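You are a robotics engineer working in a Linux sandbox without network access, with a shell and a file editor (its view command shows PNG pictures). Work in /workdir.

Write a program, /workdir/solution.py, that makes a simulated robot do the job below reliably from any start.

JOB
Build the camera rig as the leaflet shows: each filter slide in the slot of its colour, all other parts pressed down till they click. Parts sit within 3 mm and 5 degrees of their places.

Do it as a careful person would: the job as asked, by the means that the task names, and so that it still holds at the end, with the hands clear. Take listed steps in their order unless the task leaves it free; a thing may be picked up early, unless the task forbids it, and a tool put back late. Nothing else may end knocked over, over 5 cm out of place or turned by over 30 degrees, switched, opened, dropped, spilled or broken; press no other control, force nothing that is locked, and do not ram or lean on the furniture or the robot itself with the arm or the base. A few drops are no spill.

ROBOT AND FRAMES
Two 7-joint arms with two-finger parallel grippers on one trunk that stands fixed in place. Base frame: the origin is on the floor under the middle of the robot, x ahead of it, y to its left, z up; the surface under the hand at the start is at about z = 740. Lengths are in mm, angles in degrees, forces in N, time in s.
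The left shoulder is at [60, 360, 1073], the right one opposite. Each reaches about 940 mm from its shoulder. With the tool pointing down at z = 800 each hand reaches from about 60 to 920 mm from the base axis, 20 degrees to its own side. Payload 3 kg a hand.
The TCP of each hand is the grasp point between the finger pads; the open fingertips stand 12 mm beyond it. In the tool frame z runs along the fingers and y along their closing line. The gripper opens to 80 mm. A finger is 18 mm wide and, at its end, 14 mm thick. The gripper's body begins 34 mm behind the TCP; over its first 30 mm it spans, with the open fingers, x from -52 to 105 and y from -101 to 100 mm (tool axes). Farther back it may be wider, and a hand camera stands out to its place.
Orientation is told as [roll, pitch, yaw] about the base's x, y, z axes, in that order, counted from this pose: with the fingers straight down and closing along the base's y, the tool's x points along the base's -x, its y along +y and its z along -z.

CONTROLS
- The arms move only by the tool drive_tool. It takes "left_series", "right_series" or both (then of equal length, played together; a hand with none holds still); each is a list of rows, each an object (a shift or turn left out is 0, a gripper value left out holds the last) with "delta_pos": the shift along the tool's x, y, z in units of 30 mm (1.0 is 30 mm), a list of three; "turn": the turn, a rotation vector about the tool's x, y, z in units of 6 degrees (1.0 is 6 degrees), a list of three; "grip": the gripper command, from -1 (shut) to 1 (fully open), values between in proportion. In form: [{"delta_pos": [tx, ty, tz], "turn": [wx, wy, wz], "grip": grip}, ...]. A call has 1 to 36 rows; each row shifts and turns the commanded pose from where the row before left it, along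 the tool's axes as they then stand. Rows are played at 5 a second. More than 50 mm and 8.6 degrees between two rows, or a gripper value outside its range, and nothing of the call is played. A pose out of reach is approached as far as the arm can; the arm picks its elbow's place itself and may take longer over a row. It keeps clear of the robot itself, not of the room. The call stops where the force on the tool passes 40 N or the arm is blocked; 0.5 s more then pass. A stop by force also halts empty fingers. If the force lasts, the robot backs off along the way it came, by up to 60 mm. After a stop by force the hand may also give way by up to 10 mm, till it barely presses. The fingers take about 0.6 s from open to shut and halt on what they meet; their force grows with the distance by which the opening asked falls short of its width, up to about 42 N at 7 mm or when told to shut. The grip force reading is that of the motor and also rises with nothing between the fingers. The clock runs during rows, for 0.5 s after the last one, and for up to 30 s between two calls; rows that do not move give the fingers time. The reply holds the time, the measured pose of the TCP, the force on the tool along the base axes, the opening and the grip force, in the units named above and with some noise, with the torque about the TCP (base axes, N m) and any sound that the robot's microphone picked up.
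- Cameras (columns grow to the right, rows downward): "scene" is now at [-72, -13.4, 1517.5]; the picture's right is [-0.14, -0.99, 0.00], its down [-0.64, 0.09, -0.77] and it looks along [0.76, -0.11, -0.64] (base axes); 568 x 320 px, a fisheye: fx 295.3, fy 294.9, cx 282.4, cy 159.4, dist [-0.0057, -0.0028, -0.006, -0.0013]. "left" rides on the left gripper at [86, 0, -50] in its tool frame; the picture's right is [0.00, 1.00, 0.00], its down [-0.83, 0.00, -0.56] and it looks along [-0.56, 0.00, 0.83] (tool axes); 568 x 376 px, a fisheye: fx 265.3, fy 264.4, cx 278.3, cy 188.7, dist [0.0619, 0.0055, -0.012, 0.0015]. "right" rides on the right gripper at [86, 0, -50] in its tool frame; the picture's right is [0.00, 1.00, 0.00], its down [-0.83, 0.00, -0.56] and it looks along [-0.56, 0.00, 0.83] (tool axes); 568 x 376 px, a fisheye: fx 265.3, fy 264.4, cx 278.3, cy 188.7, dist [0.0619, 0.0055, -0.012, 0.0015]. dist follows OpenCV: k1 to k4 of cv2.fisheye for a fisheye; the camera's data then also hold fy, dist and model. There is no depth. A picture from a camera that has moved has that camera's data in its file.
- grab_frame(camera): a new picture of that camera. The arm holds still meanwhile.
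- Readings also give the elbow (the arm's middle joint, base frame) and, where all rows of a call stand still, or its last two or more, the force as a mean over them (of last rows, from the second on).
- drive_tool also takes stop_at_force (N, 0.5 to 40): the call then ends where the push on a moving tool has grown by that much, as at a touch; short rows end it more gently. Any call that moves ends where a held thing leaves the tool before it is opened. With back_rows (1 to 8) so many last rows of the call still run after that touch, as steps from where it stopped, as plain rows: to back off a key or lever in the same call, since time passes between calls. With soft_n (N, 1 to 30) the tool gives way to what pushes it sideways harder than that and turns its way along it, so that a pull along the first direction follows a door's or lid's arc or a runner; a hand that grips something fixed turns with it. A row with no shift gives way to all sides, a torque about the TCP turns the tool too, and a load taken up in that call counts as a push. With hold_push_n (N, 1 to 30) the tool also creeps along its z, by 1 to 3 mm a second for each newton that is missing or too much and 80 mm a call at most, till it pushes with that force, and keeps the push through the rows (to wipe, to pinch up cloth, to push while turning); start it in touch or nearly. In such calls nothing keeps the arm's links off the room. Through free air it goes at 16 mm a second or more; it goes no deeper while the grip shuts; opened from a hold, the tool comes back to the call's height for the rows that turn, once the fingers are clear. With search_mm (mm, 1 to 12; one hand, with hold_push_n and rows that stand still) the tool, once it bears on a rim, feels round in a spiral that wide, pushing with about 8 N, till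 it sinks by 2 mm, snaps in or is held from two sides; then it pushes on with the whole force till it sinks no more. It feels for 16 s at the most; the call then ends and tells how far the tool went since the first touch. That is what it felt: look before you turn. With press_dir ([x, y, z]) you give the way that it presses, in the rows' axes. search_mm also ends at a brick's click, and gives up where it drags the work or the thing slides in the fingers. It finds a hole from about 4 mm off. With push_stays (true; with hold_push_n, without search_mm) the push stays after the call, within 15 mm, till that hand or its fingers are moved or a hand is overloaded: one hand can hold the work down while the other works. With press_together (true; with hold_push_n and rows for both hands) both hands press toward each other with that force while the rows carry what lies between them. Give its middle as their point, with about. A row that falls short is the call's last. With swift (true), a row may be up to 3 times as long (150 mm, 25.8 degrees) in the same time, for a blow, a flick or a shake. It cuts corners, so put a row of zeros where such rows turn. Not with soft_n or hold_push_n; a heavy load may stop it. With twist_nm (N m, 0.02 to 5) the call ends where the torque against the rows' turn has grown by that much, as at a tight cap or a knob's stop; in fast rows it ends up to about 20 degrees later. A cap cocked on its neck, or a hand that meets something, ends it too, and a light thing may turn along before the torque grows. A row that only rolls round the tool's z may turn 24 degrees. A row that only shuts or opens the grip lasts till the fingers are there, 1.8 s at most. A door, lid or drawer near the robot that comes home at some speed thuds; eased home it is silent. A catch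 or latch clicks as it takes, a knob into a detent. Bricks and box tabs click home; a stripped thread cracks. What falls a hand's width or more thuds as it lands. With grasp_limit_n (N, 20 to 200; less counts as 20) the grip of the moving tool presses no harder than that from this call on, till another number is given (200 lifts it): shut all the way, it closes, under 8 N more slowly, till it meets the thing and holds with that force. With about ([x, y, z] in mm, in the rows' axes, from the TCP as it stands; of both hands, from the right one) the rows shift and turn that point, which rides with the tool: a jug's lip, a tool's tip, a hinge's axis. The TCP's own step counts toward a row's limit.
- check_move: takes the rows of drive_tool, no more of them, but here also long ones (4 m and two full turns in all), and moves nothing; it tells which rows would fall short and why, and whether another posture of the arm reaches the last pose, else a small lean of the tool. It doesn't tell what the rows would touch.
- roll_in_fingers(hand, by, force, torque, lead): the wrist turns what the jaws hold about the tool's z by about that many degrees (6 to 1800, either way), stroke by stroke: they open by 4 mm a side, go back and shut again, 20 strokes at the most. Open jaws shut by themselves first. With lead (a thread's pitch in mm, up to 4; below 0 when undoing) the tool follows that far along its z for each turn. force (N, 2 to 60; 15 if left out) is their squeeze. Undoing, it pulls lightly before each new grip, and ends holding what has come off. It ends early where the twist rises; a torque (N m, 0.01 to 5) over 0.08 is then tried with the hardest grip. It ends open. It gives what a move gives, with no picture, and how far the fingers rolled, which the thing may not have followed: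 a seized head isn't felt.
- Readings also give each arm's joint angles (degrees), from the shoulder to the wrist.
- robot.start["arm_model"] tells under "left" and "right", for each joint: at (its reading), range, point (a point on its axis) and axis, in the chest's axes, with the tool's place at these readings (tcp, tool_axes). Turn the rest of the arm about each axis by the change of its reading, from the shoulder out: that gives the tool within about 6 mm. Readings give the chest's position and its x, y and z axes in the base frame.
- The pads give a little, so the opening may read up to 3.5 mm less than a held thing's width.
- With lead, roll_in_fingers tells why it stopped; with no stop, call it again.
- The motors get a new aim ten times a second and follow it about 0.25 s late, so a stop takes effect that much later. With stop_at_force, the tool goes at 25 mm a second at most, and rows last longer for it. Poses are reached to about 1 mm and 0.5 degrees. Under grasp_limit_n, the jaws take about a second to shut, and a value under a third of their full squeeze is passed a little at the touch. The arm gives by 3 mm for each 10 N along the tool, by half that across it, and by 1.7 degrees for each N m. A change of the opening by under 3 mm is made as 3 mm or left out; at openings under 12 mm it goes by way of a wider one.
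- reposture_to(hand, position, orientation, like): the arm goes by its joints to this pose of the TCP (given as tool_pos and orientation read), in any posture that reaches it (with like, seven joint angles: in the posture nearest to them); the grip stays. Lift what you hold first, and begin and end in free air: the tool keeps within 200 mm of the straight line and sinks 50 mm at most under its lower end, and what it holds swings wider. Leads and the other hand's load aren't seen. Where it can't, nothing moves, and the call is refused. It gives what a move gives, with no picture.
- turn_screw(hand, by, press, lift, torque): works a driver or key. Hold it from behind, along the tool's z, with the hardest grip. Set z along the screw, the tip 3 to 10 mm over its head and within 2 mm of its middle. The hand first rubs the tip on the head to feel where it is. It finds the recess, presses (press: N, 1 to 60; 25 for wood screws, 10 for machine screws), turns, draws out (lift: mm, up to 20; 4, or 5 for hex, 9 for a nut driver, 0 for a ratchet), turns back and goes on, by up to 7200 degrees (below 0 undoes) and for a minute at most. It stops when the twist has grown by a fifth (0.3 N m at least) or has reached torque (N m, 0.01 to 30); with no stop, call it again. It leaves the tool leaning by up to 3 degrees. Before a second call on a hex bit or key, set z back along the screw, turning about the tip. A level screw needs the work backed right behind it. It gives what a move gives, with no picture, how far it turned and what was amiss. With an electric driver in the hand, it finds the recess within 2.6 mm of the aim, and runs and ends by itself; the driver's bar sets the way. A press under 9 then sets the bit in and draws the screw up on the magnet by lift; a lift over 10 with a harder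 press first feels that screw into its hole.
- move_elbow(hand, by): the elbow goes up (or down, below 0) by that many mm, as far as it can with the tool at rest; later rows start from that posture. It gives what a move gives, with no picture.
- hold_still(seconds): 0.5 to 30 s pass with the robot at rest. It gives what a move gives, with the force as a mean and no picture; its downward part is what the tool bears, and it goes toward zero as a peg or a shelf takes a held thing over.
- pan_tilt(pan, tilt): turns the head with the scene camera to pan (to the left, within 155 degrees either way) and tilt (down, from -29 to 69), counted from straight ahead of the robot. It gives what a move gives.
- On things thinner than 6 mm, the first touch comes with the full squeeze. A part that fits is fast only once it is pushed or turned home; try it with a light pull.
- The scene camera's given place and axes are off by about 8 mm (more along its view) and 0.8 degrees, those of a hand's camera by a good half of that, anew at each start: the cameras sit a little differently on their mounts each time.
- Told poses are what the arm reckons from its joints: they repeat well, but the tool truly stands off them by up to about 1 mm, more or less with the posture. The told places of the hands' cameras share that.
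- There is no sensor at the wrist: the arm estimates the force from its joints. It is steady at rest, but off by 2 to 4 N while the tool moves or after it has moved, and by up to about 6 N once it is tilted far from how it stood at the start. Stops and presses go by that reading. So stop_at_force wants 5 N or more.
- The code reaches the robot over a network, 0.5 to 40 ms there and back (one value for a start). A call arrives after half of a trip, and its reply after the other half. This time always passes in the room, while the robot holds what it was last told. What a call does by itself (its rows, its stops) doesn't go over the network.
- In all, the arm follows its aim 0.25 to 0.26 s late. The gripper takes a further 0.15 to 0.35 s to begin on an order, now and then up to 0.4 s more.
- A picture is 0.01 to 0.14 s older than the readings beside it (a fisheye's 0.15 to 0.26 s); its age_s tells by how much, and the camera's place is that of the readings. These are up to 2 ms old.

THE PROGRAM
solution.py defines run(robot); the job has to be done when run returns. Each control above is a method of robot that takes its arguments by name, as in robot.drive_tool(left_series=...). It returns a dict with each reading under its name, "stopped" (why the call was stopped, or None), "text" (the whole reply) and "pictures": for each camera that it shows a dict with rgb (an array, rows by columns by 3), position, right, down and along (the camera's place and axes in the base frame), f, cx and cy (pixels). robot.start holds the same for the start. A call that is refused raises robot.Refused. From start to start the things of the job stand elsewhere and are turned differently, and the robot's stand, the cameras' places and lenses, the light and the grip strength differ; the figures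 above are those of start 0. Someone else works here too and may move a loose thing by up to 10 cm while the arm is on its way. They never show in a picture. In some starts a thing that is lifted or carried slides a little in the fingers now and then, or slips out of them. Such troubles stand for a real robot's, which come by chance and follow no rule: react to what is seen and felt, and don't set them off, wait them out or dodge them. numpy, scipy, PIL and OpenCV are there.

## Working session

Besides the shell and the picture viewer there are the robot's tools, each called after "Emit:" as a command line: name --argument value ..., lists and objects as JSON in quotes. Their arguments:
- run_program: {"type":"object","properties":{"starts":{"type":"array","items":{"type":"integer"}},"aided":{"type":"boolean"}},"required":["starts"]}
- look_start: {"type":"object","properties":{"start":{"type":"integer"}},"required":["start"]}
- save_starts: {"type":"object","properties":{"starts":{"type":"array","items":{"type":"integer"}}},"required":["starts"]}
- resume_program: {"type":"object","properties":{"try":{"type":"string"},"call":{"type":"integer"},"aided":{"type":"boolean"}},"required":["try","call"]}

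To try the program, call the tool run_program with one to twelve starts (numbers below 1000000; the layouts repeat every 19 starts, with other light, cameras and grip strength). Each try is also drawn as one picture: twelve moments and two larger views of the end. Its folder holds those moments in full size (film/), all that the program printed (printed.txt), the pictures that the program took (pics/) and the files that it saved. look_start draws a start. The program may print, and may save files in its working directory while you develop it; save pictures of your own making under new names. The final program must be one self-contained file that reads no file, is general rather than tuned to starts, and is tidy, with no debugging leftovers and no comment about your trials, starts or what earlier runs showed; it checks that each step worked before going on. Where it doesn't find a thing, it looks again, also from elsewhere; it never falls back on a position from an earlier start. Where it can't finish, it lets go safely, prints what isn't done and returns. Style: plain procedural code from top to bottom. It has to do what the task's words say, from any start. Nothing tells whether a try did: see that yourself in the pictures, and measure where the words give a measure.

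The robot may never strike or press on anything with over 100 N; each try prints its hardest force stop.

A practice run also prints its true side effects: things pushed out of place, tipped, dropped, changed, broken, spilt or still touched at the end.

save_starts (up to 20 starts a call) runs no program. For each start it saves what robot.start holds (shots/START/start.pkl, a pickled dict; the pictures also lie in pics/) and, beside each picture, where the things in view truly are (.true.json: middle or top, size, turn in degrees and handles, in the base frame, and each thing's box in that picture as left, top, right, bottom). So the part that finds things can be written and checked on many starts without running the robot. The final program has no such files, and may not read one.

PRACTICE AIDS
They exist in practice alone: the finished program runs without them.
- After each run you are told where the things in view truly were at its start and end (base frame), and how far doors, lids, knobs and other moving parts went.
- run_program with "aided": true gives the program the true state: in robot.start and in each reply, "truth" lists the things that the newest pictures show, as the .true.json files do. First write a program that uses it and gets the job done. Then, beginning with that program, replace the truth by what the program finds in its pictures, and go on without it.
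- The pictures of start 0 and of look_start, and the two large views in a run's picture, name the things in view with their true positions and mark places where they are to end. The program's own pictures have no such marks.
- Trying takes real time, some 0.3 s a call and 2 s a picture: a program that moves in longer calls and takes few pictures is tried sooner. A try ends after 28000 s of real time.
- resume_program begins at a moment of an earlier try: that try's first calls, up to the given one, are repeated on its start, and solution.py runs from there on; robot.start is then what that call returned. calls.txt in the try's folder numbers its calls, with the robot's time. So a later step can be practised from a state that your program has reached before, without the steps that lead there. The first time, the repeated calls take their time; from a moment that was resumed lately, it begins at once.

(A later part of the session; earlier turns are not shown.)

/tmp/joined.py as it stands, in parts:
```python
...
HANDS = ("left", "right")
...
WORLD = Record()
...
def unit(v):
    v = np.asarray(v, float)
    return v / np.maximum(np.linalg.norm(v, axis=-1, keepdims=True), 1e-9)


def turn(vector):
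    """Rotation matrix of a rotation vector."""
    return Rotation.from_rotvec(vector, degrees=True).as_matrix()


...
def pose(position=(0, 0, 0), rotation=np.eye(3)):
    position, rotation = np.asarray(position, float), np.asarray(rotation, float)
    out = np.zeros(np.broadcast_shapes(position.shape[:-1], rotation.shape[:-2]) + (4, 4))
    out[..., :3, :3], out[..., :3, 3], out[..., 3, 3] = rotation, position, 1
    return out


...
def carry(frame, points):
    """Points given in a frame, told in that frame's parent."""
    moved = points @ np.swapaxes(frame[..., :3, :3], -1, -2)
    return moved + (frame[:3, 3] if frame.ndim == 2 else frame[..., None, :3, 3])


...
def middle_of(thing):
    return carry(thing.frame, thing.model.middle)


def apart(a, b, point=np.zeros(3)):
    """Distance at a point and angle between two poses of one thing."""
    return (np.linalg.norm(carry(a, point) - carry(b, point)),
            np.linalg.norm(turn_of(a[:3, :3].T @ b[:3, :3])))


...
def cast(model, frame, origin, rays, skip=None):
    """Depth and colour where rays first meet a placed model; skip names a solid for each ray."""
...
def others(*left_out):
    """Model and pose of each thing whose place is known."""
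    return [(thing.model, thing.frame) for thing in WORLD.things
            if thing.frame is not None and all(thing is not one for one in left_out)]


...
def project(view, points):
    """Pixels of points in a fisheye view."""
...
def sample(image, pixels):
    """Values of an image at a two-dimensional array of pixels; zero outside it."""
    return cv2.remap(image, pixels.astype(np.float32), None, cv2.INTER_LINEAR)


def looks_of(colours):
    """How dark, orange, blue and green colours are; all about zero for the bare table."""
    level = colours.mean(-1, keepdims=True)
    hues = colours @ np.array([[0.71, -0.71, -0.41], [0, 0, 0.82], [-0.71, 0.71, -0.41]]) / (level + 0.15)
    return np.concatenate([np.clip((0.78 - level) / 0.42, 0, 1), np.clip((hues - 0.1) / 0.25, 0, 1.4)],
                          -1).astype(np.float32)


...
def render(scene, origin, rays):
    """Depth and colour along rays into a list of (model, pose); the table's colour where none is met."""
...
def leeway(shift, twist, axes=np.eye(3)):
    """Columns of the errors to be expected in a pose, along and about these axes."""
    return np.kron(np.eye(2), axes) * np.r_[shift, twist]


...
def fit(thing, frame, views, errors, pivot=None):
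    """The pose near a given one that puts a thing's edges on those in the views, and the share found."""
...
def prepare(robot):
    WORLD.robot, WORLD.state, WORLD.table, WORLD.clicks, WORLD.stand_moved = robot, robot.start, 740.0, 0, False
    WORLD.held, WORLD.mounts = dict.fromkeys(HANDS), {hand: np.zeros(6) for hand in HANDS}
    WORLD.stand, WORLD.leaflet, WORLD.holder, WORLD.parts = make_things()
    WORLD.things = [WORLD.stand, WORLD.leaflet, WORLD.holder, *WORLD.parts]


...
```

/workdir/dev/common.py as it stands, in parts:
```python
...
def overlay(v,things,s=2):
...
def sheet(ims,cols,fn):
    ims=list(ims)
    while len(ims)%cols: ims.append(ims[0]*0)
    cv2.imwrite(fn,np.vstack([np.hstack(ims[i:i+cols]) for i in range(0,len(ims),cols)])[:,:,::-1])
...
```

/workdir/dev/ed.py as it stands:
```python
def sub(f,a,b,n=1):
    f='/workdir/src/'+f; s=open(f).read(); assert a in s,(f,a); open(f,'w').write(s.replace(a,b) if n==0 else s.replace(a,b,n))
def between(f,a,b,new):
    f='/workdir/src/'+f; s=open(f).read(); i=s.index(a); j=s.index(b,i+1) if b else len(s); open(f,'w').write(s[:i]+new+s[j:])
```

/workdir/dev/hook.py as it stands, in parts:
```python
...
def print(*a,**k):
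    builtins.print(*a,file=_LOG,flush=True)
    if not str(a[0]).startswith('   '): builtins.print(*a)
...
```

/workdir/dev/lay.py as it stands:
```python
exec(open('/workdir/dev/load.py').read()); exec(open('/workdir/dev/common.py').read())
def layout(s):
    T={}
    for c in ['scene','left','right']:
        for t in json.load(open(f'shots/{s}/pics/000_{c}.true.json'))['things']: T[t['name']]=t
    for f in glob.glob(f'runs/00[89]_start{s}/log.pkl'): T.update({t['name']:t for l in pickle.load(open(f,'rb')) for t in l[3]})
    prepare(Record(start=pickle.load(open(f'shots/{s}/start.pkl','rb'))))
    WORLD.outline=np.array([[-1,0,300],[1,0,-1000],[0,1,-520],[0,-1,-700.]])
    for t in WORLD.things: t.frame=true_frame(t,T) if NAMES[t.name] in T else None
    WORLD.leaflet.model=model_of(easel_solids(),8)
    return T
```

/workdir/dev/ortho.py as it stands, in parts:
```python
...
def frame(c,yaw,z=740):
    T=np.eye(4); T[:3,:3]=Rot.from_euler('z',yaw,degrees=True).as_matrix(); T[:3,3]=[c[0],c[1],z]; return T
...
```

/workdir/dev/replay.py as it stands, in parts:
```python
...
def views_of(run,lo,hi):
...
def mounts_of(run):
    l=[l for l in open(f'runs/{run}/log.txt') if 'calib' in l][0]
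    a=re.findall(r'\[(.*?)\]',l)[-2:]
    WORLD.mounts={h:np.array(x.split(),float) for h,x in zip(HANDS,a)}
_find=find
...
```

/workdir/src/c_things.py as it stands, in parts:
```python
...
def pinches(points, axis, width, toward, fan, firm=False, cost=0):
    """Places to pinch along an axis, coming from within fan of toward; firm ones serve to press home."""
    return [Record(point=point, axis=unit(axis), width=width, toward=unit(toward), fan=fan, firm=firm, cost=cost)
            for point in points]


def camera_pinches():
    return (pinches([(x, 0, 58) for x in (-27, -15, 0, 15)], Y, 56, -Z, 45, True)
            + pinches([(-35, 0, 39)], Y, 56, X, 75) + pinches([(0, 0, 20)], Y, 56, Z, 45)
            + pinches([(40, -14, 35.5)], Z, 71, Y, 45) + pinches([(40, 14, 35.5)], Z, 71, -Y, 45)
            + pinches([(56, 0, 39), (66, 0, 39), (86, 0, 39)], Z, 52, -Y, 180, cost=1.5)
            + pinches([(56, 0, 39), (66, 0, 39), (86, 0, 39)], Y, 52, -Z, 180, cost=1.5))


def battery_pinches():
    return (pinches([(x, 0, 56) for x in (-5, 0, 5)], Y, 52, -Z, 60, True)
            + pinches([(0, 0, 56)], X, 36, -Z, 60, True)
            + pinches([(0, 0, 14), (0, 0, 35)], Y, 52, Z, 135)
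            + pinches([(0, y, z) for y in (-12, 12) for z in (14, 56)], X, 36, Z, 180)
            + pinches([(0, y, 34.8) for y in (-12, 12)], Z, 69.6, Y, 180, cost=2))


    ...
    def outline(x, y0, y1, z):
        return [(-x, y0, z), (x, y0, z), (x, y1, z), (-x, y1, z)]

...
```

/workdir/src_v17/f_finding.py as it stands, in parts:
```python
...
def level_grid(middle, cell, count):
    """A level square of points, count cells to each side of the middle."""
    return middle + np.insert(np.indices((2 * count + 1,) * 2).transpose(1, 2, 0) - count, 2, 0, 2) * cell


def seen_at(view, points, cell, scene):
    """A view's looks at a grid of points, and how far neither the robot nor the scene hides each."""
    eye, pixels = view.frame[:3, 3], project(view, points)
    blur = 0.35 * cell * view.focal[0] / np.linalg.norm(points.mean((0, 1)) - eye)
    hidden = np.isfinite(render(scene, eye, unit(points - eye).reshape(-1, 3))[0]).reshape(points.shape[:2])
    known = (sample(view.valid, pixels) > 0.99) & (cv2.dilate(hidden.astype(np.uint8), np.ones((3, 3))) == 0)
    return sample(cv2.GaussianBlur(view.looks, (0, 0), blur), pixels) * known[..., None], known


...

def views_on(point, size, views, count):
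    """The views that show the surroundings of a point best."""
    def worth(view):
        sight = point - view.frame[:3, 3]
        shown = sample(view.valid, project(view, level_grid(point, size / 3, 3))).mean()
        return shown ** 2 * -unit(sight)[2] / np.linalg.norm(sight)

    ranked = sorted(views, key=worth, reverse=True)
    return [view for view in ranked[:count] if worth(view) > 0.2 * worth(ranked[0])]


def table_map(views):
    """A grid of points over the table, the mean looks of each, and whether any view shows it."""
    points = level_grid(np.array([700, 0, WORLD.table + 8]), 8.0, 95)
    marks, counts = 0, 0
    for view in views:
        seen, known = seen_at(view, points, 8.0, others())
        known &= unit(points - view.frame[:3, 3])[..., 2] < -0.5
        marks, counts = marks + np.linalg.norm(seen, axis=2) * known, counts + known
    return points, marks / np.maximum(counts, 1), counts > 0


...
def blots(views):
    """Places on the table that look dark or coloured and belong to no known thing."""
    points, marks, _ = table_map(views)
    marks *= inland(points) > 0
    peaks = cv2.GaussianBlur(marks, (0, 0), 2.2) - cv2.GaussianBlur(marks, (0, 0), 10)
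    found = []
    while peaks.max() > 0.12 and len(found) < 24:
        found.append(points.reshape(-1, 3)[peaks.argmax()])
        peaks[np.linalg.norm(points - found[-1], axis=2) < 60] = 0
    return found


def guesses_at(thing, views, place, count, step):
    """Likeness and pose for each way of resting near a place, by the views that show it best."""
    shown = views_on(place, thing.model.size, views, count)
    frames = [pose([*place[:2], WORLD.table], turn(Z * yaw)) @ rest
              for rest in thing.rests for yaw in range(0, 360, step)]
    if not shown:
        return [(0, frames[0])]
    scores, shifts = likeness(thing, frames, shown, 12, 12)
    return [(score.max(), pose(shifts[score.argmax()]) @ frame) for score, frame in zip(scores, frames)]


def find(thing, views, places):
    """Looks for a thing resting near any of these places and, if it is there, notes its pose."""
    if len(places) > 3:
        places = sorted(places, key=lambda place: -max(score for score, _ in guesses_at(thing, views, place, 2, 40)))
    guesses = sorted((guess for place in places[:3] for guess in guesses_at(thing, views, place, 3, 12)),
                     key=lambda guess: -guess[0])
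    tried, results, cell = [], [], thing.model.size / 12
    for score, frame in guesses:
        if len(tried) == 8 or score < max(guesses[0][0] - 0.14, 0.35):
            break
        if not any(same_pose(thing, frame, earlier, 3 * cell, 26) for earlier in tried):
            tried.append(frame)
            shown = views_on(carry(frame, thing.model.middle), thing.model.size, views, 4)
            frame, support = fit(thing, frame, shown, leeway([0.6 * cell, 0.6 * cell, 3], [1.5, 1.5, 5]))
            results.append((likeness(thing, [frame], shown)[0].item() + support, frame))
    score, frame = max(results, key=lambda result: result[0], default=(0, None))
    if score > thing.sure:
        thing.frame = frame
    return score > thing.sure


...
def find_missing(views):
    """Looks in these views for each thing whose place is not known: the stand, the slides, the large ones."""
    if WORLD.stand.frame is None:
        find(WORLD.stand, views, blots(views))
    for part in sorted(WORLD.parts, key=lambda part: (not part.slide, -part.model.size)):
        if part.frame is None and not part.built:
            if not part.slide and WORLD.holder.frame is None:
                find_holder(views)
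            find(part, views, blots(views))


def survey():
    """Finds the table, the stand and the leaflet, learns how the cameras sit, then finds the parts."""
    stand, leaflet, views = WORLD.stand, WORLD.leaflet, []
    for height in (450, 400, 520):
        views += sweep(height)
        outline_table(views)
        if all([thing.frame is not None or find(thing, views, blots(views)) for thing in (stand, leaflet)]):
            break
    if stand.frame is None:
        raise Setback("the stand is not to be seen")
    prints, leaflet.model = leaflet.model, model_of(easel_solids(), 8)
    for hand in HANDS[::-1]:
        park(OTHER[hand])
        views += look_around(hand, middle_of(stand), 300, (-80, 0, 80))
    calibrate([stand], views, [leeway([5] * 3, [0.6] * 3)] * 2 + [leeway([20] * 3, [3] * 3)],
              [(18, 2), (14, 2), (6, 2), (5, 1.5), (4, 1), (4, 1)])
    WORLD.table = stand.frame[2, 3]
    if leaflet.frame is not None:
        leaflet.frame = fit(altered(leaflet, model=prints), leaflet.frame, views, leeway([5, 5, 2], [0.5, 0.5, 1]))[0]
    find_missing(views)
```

```bash
cd /workdir && cat > /tmp/e6.py <<'E'
exec(open('/workdir/dev/ed.py').read())
between('c_things.py','def camera_pinches','def battery_pinches','''def camera_pinches():
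    found = (pinches([(x, 0, 58) for x in (-27, -15, 0, 15)], Y, 56, -Z, 45, True)
             + pinches([(-35, 0, 39)], Y, 56, X, 75) + pinches([(0, 0, 20)], Y, 56, Z, 45))
    for x, cost in ((56, 1.5), (66, 1.5), (86, 4)):
        found += pinches([(x, 0, 39)], Z, 52, -Y, 180, cost=cost) + pinches([(x, 0, 39)], Y, 52, -Z, 180, cost=cost)
    for side, (x, lean) in itertools.product((-1, 1), ((40, 0), (42.5, 0.27), (42.5, -0.27))):
        found += pinches([(x, 14 * side, 35.5)], Z, 71, (-lean, -side, 0), 0, cost=abs(lean))
    return found


''')
between('f_finding.py','def seen_at','def views_on','''def seen_at(view, points, cell, scene, telling=np.ones(4)):
    """A view's telling looks at a level grid of points, and which of them are fit to judge by.

    Unfit are those on the robot, those against the floor and those where the scene may look alike or stands in front.
    """
    eye, pixels = view.frame[:3, 3], project(view, points)
    sight = (points - eye).reshape(-1, 3)
    depth, colour = render(scene, eye, unit(sight))
    hidden = np.isfinite(depth) & ((depth < np.linalg.norm(sight, axis=1)) | (looks_of(colour) @ telling > 0.1)
                                   | (telling[0] > 0))
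    hidden |= inland(eye + sight * (WORLD.table - eye[2]) / sight[0, 2]) < 0
    hidden = cv2.dilate(hidden.reshape(points.shape[:2]).astype(np.uint8), np.ones((3, 3)))
    known = (sample(view.valid, pixels) > 0.99) & (hidden == 0)
    blur = 0.35 * cell * view.focal[0] / np.linalg.norm(sight.mean(0))
    return sample(cv2.GaussianBlur(view.looks, (0, 0), blur), pixels) * known[..., None] * telling, known


def likeness(thing, frames, views, cells=30, shifts=0):
    """How like the views (0 to 1) a thing looks at each pose and each level shift; and those shifts."""
    model, cell, half = thing.model, thing.model.size / cells, int(1.4 * cells)
    points = level_grid(np.mean([carry(frame, model.middle) for frame in frames], 0), cell, half + shifts)
    inner = points[shifts:len(points) - shifts, shifts:len(points) - shifts]
    match, total, margin = 0, 1e-6, np.ones((cells // 4 * 2 + 1,) * 2)
    for view in views:
        seen, known = seen_at(view, points, cell, others(thing), thing.telling)
        rays = unit(inner - view.frame[:3, 3]).reshape(-1, 3)
        depth, colour = map(np.array, zip(*[cast(model, frame, view.frame[:3, 3], rays) for frame in frames]))
        inside = np.isfinite(depth).astype(np.float32)
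        wanted = looks_of(colour) * thing.telling * inside[..., None]
        around = np.array([cv2.dilate(one.reshape(inner.shape[:2]), margin).ravel() for one in inside])
        layers = np.dstack([seen, 0.9 * known + 0.1, (seen ** 2).sum(2)]).astype(np.float32)
        windows = sliding_window_view(layers, inner.shape[:2], (0, 1)).reshape(-1, 6, len(rays))
        match += 2 * wanted.transpose(0, 2, 1).reshape(len(frames), -1) @ windows[:, :4].reshape(len(windows), -1).T
        total += (wanted ** 2).sum(2) @ windows[:, 4].T + around @ windows[:, 5].T
    return match / total, level_grid(0, cell, shifts).reshape(-1, 3)


''')
between('f_finding.py','def table_map','def guesses_at','''def table_map(views, telling=np.ones(4), height=8):
    """A grid of points over the table, the mean looks of each, and whether any view shows it."""
    points = level_grid(np.array([700, 0, WORLD.table + height]), 8.0, 95)
    marks, counts = 0, 0
    for view in views:
        seen, known = seen_at(view, points, 8.0, others(), telling)
        known &= unit(points - view.frame[:3, 3])[..., 2] < -0.5
        marks, counts = marks + np.linalg.norm(seen, axis=2) * known, counts + known
    return points, marks / np.maximum(counts, 1), counts > 0


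def outline_table(views):
    """Notes the table's outline: the hull of the largest bright patch."""
    WORLD.outline = np.array([[1, 0, -1010.0]])
    points, marks, shown = table_map(views)
    labels = cv2.connectedComponents(cv2.erode(np.uint8(shown & (marks < 0.03)), np.ones((3, 3))))[1]
    WORLD.outline = ConvexHull(points[labels == np.bincount(labels[labels > 0]).argmax()][:, :2]).equations


def inland(points):
    """How far points lie within the table's outline."""
    return -(points[..., :2] @ WORLD.outline[:, :2].T + WORLD.outline[:, 2]).max(-1)


def blots(thing, views):
    """Places on the table that have a thing's colours and belong to no known thing."""
    points, marks, _ = table_map(views, thing.telling, 40 if thing.slide else 8)
    peaks = cv2.GaussianBlur(marks, (0, 0), 2.2) - cv2.GaussianBlur(marks, (0, 0), 10)
    found = []
    while peaks.max() > (0.06 if thing.slide else 0.12) and len(found) < 24:
        found.append(points.reshape(-1, 3)[peaks.argmax()])
        peaks[np.linalg.norm(points - found[-1], axis=2) < 60] = 0
    return found


''')
sub('f_finding.py','find(WORLD.stand, views, blots(views))','find(WORLD.stand, views, blots(WORLD.stand, views))')
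sub('f_finding.py','find(part, views, blots(views))','find(part, views, blots(part, views))')
sub('f_finding.py','find(thing, views, blots(views))','find(thing, views, blots(thing, views))')
sub('h_actions.py','find(thing, views, blots(views))','find(thing, views, blots(thing, views))')
sub('f_finding.py','''    score, frame = max(results, key=lambda result: result[0], default=(0, None))
''','''    score, frame = max(results, key=lambda result: result[0], default=(0, None))
    WORLD.scores = sorted([result[0] for result in results], reverse=True)
''')
E
python3 /tmp/e6.py
cat > dev/tsurvey.py <<'E'
exec(open('/workdir/dev/replay.py').read())
def truth_of(s):
    T=layout(s%19); return T,{t.name:t.frame for t in WORLD.things}
for run in sys.argv[1:]:
    s=int(run.split('start')[1]); T,F=truth_of(s); prepare(Record(start=WORLD.state))
    log=open(f'runs/{run}/log.txt').read()
    n1=int(re.search(r'#(\d+) find stand',log).group(1)); n2=int(re.search(r'#(\d+) find blue',log).group(1))
    V1=views_of(run,0,n1); V2=views_of(run,n1+1,n2); out=[]
    sweep=lambda h:list(V1); park=lambda h:None
    la=iter([V2,[]]); look_around=lambda *a:next(la)
    def find(thing,views,places):
        t=time.time(); r=_find(thing,views,places); e=''
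        if r and F[thing.name] is not None:
            e='%.0f/%.0f'%min(apart(thing.frame,F[thing.name]@pose(rotation=turn(Z*h)),thing.model.middle) for h in (0,180)[:1+thing.twin])
        out.append('%s %d %s %s%s'%(thing.name[:4],len(places),'/'.join('%.2f'%x for x in WORLD.scores[:2]),e,'' if r else 'NO')); return r
    t=time.time(); survey(); print(s,' | '.join(out),'%.0fs'%(time.time()-t),flush=True)
E
export OMP_NUM_THREADS=1 OPENBLAS_NUM_THREADS=1; (python3 dev/tsurvey.py 017_start{19,21,22,23,24,25} > /tmp/o1 2>&1 &  python3 dev/tsurvey.py 017_start{27,28,29,31,32,33} > /tmp/o2 2>&1; wait); cat /tmp/o1 /tmp/o2
```

```text
19 stan 24 1.22/1.09 6/1 | leaf 22 1.48/0.88 5/3 | blue 3 1.08 0/0 | oran 3 1.18 1/1 | came 15 1.51/1.32 1/1 | matt 12 1.34/1.28 2/1 | moni 7 1.54/1.52 2/1 | hand 5 1.54/1.03 2/0 | batt 3 1.72/1.70 0/1 32s
21 stan 24 1.11/0.94 9/2 | leaf 24 1.30/0.79 10/1 | blue 3 0.96/0.67 3/1 | oran 3 1.07 3/1 | came 15 1.19/1.09 NO | matt 15 1.39/1.37 1/1 | moni 11 1.69/1.33 3/1 | hand 9 1.38/0.87 1/1 | batt 8 1.45/1.45 1/180 35s
22 stan 24 1.31/1.16 2/0 | leaf 24 1.45/0.75 8/1 | blue 3 1.22 1/1 | oran 4 1.33 1/1 | came 16 1.49/1.38 1/1 | matt 12 1.40/1.39 1/0 | moni 7 1.73/1.41 1/1 | hand 6 1.56/0.88 2/1 | batt 4 1.63/1.63 1/0 33s
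23 stan 24 1.25/1.07 3/0 | leaf 21 1.11 4/2 | blue 4 1.15 2/1 | oran 3 1.25/1.01 1/2 | came 16 1.49/1.36 2/1 | matt 11 1.39/1.26 2/0 | moni 7 1.65/1.57 3/1 | hand 5 1.43/1.00 2/1 | batt 4 1.56/1.55 2/1 35s
24 stan 24 1.18/1.04 7/0 | leaf 24 1.28 6/1 | blue 4 1.12/0.76 2/1 | oran 4 1.19 3/0 | came 16 1.54/1.39 2/0 | matt 13 1.48/1.37 3/1 | moni 8 1.65/1.42 1/1 | hand 6 1.43/1.01 2/0 | batt 5 1.50/1.49 3/1 31s
25 stan 24 1.29/1.14 1/0 | leaf 23 1.30 8/1 | blue 4 1.14/0.70 4/0 | oran 5 1.12 4/3 | came 12 1.51/1.36 3/1 | matt 9 1.36/1.30 3/1 | moni 6 1.64/1.39 4/1 | hand 4 1.50/1.05 3/0 | batt 2 1.54/1.50 3/1 32s
27 stan 24 1.07/0.96 7/1 | leaf 24 0.78/0.70 NO | leaf 24 1.30 12/2 | blue 4 1.01 13/2 | oran 5 1.27 1/1 | came 23 1.53/1.34 1/0 | matt 20 1.34/1.20 2/1 | moni 16 1.63/1.32 3/1 | hand 15 1.41/1.00 2/1 | batt 14 1.52/1.52 1/179 43s
28 stan 24 1.20/1.00 9/0 | leaf 21 1.29/0.77 8/2 | blue 4 1.07 3/2 | oran 5 1.29/1.17 2/1 | came 15 1.54/1.45 1/0 | matt 10 1.42/1.26 1/0 | moni 5 1.54/1.36 2/1 | hand 3 1.46/1.14 2/1 | batt 2 1.61/1.59 2/0 32s
29 stan 24 1.33/1.15 4/1 | leaf 24 1.46 7/1 | blue 2 1.14 2/2 | oran 3 1.34/0.77 2/1 | came 13 1.50/1.39 2/1 | matt 12 1.43/1.43 2/1 | moni 7 1.53/1.38 1/1 | hand 5 1.54/1.53 3/1 | batt 3 1.63/1.59 2/1 34s
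31 stan 24 1.24/1.12 2/2 | leaf 23 1.50/0.77 4/1 | blue 4 1.13/0.82 2/1 | oran 5 1.38/0.84 2/1 | came 18 1.58/1.45 1/1 | matt 14 1.46/1.03 2/1 | moni 10 1.63/1.40 3/1 | hand 8 1.49/0.94 2/0 | batt 6 1.51/1.48 3/1 36s
32 stan 24 1.13/1.00 5/2 | leaf 21 0.81/0.81 NO | leaf 21 1.28/0.90 5/1 | blue 4 1.24 2/1 | oran 5 1.29 2/3 | came 12 1.52/1.40 1/0 | matt 8 1.29/1.08 2/0 | moni 6 1.65/1.65 1/0 | hand 4 1.52/1.11 2/0 | batt 3 1.64/1.64 1/179 35s
33 stan 24 1.24/1.10 8/1 | leaf 24 1.22 5/1 | blue 4 1.26 2/1 | oran 6 1.24 2/3 | came 24 1.49/1.39 2/0 | matt 23 1.41/1.41 1/1 | moni 19 1.72/1.41 2/1 | hand 17 1.47/0.95 2/0 | batt 15 1.55/1.52 2/1 41s
```

```bash
cd /workdir && cat > /tmp/e7.py <<'E'
exec(open('/workdir/dev/ed.py').read())
sub('f_finding.py','''    hidden |= inland(eye + sight * (WORLD.table - eye[2]) / sight[0, 2]) < 0
''','''    beyond = eye + sight * (WORLD.table - eye[2]) / sight[0, 2]
    hidden |= (inland(beyond) < 0) & (beyond[:, 0] < 950)
''')
sub('f_finding.py','''    labels = cv2.connectedComponents(cv2.erode(np.uint8(shown & (marks < 0.03)), np.ones((3, 3))))[1]
''','''    bright = np.uint8(shown & (marks < 0.03) & (inland(points) > 0))
    labels = cv2.connectedComponents(cv2.erode(bright, np.ones((3, 3))))[1]
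''')
sub('f_finding.py','''    peaks = cv2.GaussianBlur(marks, (0, 0), 2.2)''','''    marks *= inland(points) > 0
    peaks = cv2.GaussianBlur(marks, (0, 0), 2.2)''')
E
python3 /tmp/e7.py
cat > /tmp/t2.py <<'E'
exec(open('/workdir/dev/replay.py').read())
run='017_start21'; T=layout(2); mounts_of(run); V=views_of(run,0,59); outline_table(V)
c=WORLD.parts[0]; F=c.frame
for p in WORLD.parts:
    if not p.slide: p.frame=None
shown=views_on(carry(F,c.model.middle),c.model.size,V,4); print([v.n for v in shown])
f,s=fit(c,F,shown,leeway([2]*3,[1]*3)); print(s,likeness(c,[f],shown)[0])
for k in range(3):
    c.frame=None; P=blots(c,V); r=find(c,V,P); print(r,np.array(WORLD.scores),r and apart(c.frame,F,c.model.middle))
c.frame=None
print(np.array([[*p,max(s for s,_ in guesses_at(c,V,p,2,40))] for p in P]), carry(F,c.model.middle))
c.frame=f
sheet([overlay(v,[c],1) for v in shown]+[(v.looks[::-1,::-1,:3]*180).astype(np.uint8) for v in shown],4,'/tmp/a.png')
E
export OMP_NUM_THREADS=1 OPENBLAS_NUM_THREADS=1; python3 /tmp/t2.py
```

```text
[16, 5, 41, 59]
0.36461392095902034 [[0.81]]
False [1.17 1.04 0.99 0.98 0.96 0.78 0.77 0.75] False
False [1.17 1.04 0.96 0.96 0.95 0.78 0.77 0.75] False
False [1.17 1.05 0.96 0.96 0.96 0.78 0.77 0.75] False
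[[ 828.    176.    748.      0.75]
 [ 812.   -456.    748.      0.74]
 [ 516.    192.    748.      0.81]
 [ 780.   -128.    748.      0.72]
 [ 716.   -168.    748.      0.71]
 [ 604.    184.    748.      0.73]
 [ 460.    168.    748.      0.79]
 [ 692.   -112.    748.      0.72]
 [ 772.   -192.    748.      0.72]
 [ 404.    144.    748.      0.77]
 [ 756.    -72.    748.      0.77]
 [ 948.   -392.    748.      0.76]
 [ 868.   -480.    748.      0.78]
 [ 580.    240.    748.      0.68]
 [ 884.    200.    748.      0.75]
 [ 412.    208.    748.      0.76]] [468. 176. 768.]
```

View /tmp/a.png

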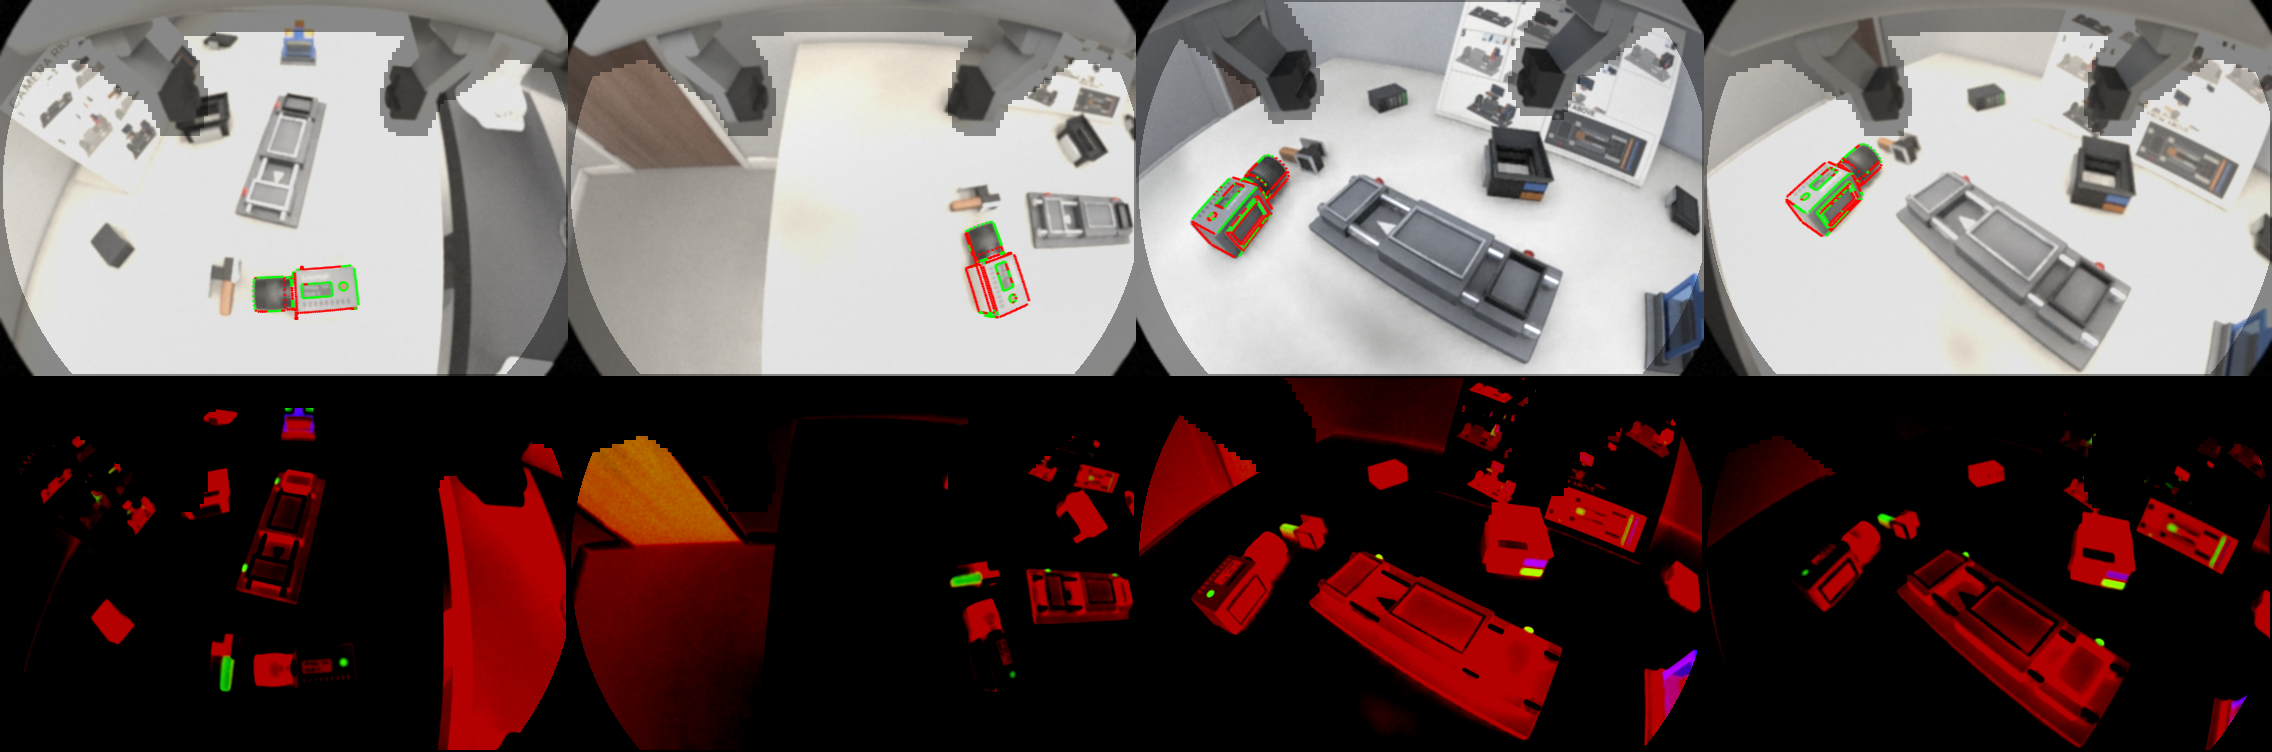

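```bash
cd /workdir && cat > /tmp/t3.py <<'E'
exec(open('/workdir/dev/replay.py').read())
for s in (19,21,22,23,24,25,27,28,29,31,32,33):
    run='017_start%d'%s; T=layout(s%19); mounts_of(run); V=views_of(run,0,59); out=[]
    for hand in HANDS:
        r=[]
        for v in V:
            if v.hand!=hand: continue
            row=[]
            for t in (WORLD.stand,WORLD.parts[0],WORLD.parts[1],WORLD.parts[2]):
                pts=level_grid(middle_of(t),t.model.size/30,30); px=project(v,pts)
                d,c=cast(t.model,t.frame,v.frame[:3,3],unit(pts-v.frame[:3,3]).reshape(-1,3))
                ok=np.isfinite(d)&(sample(v.valid,px).ravel()>0.99)
                row.append(np.log(np.median(c[ok].mean(1)))/np.log(np.median(sample(v.smooth,px).reshape(-1,3)[ok].mean(1))) if ok.sum()>200 else np.nan)
            r.append(row)
        r=np.array(r); out.append('%s %s sd %.2f'%(hand[0],np.nanmedian(r,0),np.nanstd(r[:,0])))
    print(s,*out)
E
export OMP_NUM_THREADS=1 OPENBLAS_NUM_THREADS=1; python3 /tmp/t3.py 2>/dev/null
```

```text
19 l [1.08 1.29 1.33 1.21] sd 0.13 r [1.25 1.01 1.64 1.02] sd 0.17
21 l [1.6  2.21 1.49 1.14] sd 0.22 r [1.06 1.18 1.07 0.87] sd 0.13
22 l [1.08 1.28 1.52 1.02] sd 0.23 r [1.02 1.37 1.2  1.07] sd 0.10
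23 l [0.95 1.22 1.18 0.99] sd 0.11 r [1.1  0.96 1.43 1.03] sd 0.08
24 l [0.99 0.96 1.21 1.09] sd 0.11 r [1.04 0.74 1.13 1.17] sd 0.10
25 l [0.98 0.89 1.18 0.97] sd 0.15 r [0.92 0.78 1.14 0.92] sd 0.07
27 l [1.07 1.26 1.36 1.06] sd 0.14 r [1.12 1.2  1.39 1.05] sd 0.15
28 l [1.08 0.98 1.26 1.04] sd 0.18 r [1.07 0.92 1.14 1.13] sd 0.20
29 l [0.95 1.05 1.2  1.12] sd 0.10 r [1.01 1.15 1.15 1.1 ] sd 0.10
31 l [1.03 1.03 1.07 1.08] sd 0.11 r [1.07 0.82 2.84 1.03] sd 0.16
32 l [1.02 0.99 1.38 1.05] sd 0.10 r [1.1  1.19 1.21 0.99] sd 0.11
33 l [0.99 0.92 1.14 1.01] sd 0.06 r [0.9  0.82 1.12 0.97] sd 0.10
```

```bash
cd /workdir && cat > dev/supports.py <<'E'
import sys,re,collections,numpy as np
D=collections.defaultdict(list)
for f in sys.argv[1:]:
    step=''; seen=set()
    for l in open(f+'/log.txt'):
        m=re.search(r'>> (\w+) (.*)',l)
        if m: step=m.group(1); part=m.group(2)
        m=re.search(r'track (\w+) (.*?) ([\d./]+) d .* err \[(.*?)\]',l)
        if m:
            e=np.linalg.norm(np.array(m.group(4).split(),float)); s=max(map(float,m.group(3).split('/')))
            k=(m.group(2),step,len(m.group(1)),part if m.group(2)=='stand' else '')
            if e<5: D[k].append((s,e))
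for k,v in sorted(D.items()):
    v=np.array(v); print(k,len(v),'support',np.percentile(v[:,0],[0,5,50]).round(2),'err',np.percentile(v[:,1],[50,95,100]).round(1))
E
python3 dev/supports.py runs/017_start*
```

```text
('battery', 'hand_over', 1, '') 36 support [0.39 0.41 0.65] err [1.4 2.1 3.3]
('battery', 'pick_up', 1, '') 60 support [0.58 0.65 0.81] err [1.3 2.2 4.1]
('battery', 'set_in', 2, '') 223 support [0.28 0.32 0.4 ] err [2.  3.2 4.9]
('blue slide', 'pick_up', 1, '') 32 support [0.57 0.62 0.72] err [1.2 2.2 2.5]
('blue slide', 'set_in', 2, '') 12 support [0.34 0.41 0.52] err [1.4 2.2 2.4]
('camera', 'hand_over', 1, '') 43 support [0.33 0.41 0.53] err [1.5 2.5 2.8]
('camera', 'pick_up', 1, '') 45 support [0.37 0.44 0.65] err [1.6 2.4 2.7]
('camera', 'set_in', 2, '') 33 support [0.34 0.35 0.45] err [1.3 2.5 2.8]
('handle', 'draw_near', 1, '') 2 support [0.43 0.43 0.47] err [0.9 1.  1. ]
('handle', 'hand_over', 1, '') 15 support [0.42 0.43 0.57] err [1.7 3.2 3.3]
('handle', 'pick_up', 1, '') 15 support [0.39 0.4  0.51] err [1.4 2.5 2.7]
('handle', 'set_in', 2, '') 9 support [0.38 0.39 0.45] err [1.5 2.8 2.8]
('matte box', 'draw_near', 1, '') 2 support [0.45 0.45 0.47] err [0.7 0.8 0.8]
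('matte box', 'hand_over', 1, '') 36 support [0.28 0.35 0.48] err [1.2 1.9 1.9]
('matte box', 'pick_up', 1, '') 36 support [0.36 0.39 0.48] err [1.4 2.7 2.8]
('matte box', 'set_in', 2, '') 33 support [0.32 0.33 0.48] err [1.  2.3 2.3]
('monitor', 'hand_over', 1, '') 12 support [0.48 0.54 0.77] err [1.7 3.7 4.3]
('monitor', 'pick_up', 1, '') 9 support [0.54 0.58 0.78] err [1.7 2.1 2.1]
('monitor', 'set_in', 2, '') 9 support [0.48 0.49 0.6 ] err [0.7 1.4 1.5]
('orange slide', 'pick_up', 1, '') 11 support [0.59 0.6  0.62] err [1.4 2.1 2.2]
('orange slide', 'set_in', 2, '') 12 support [0.37 0.43 0.54] err [1.3 2.3 2.4]
('stand', 'set_in', 2, 'battery') 222 support [0.27 0.31 0.36] err [1.9 2.2 2.5]
('stand', 'set_in', 2, 'blue slide') 12 support [0.36 0.37 0.42] err [1.2 1.5 1.5]
('stand', 'set_in', 2, 'camera') 33 support [0.37 0.39 0.49] err [1.  1.7 1.8]
('stand', 'set_in', 2, 'handle') 9 support [0.37 0.38 0.44] err [1.3 1.9 1.9]
('stand', 'set_in', 2, 'matte box') 33 support [0.3  0.34 0.42] err [1.5 2.1 2.1]
('stand', 'set_in', 2, 'monitor') 9 support [0.46 0.46 0.48] err [1.2 1.4 1.4]
('stand', 'set_in', 2, 'orange slide') 12 support [0.42 0.42 0.46] err [1.3 1.9 2. ]
```

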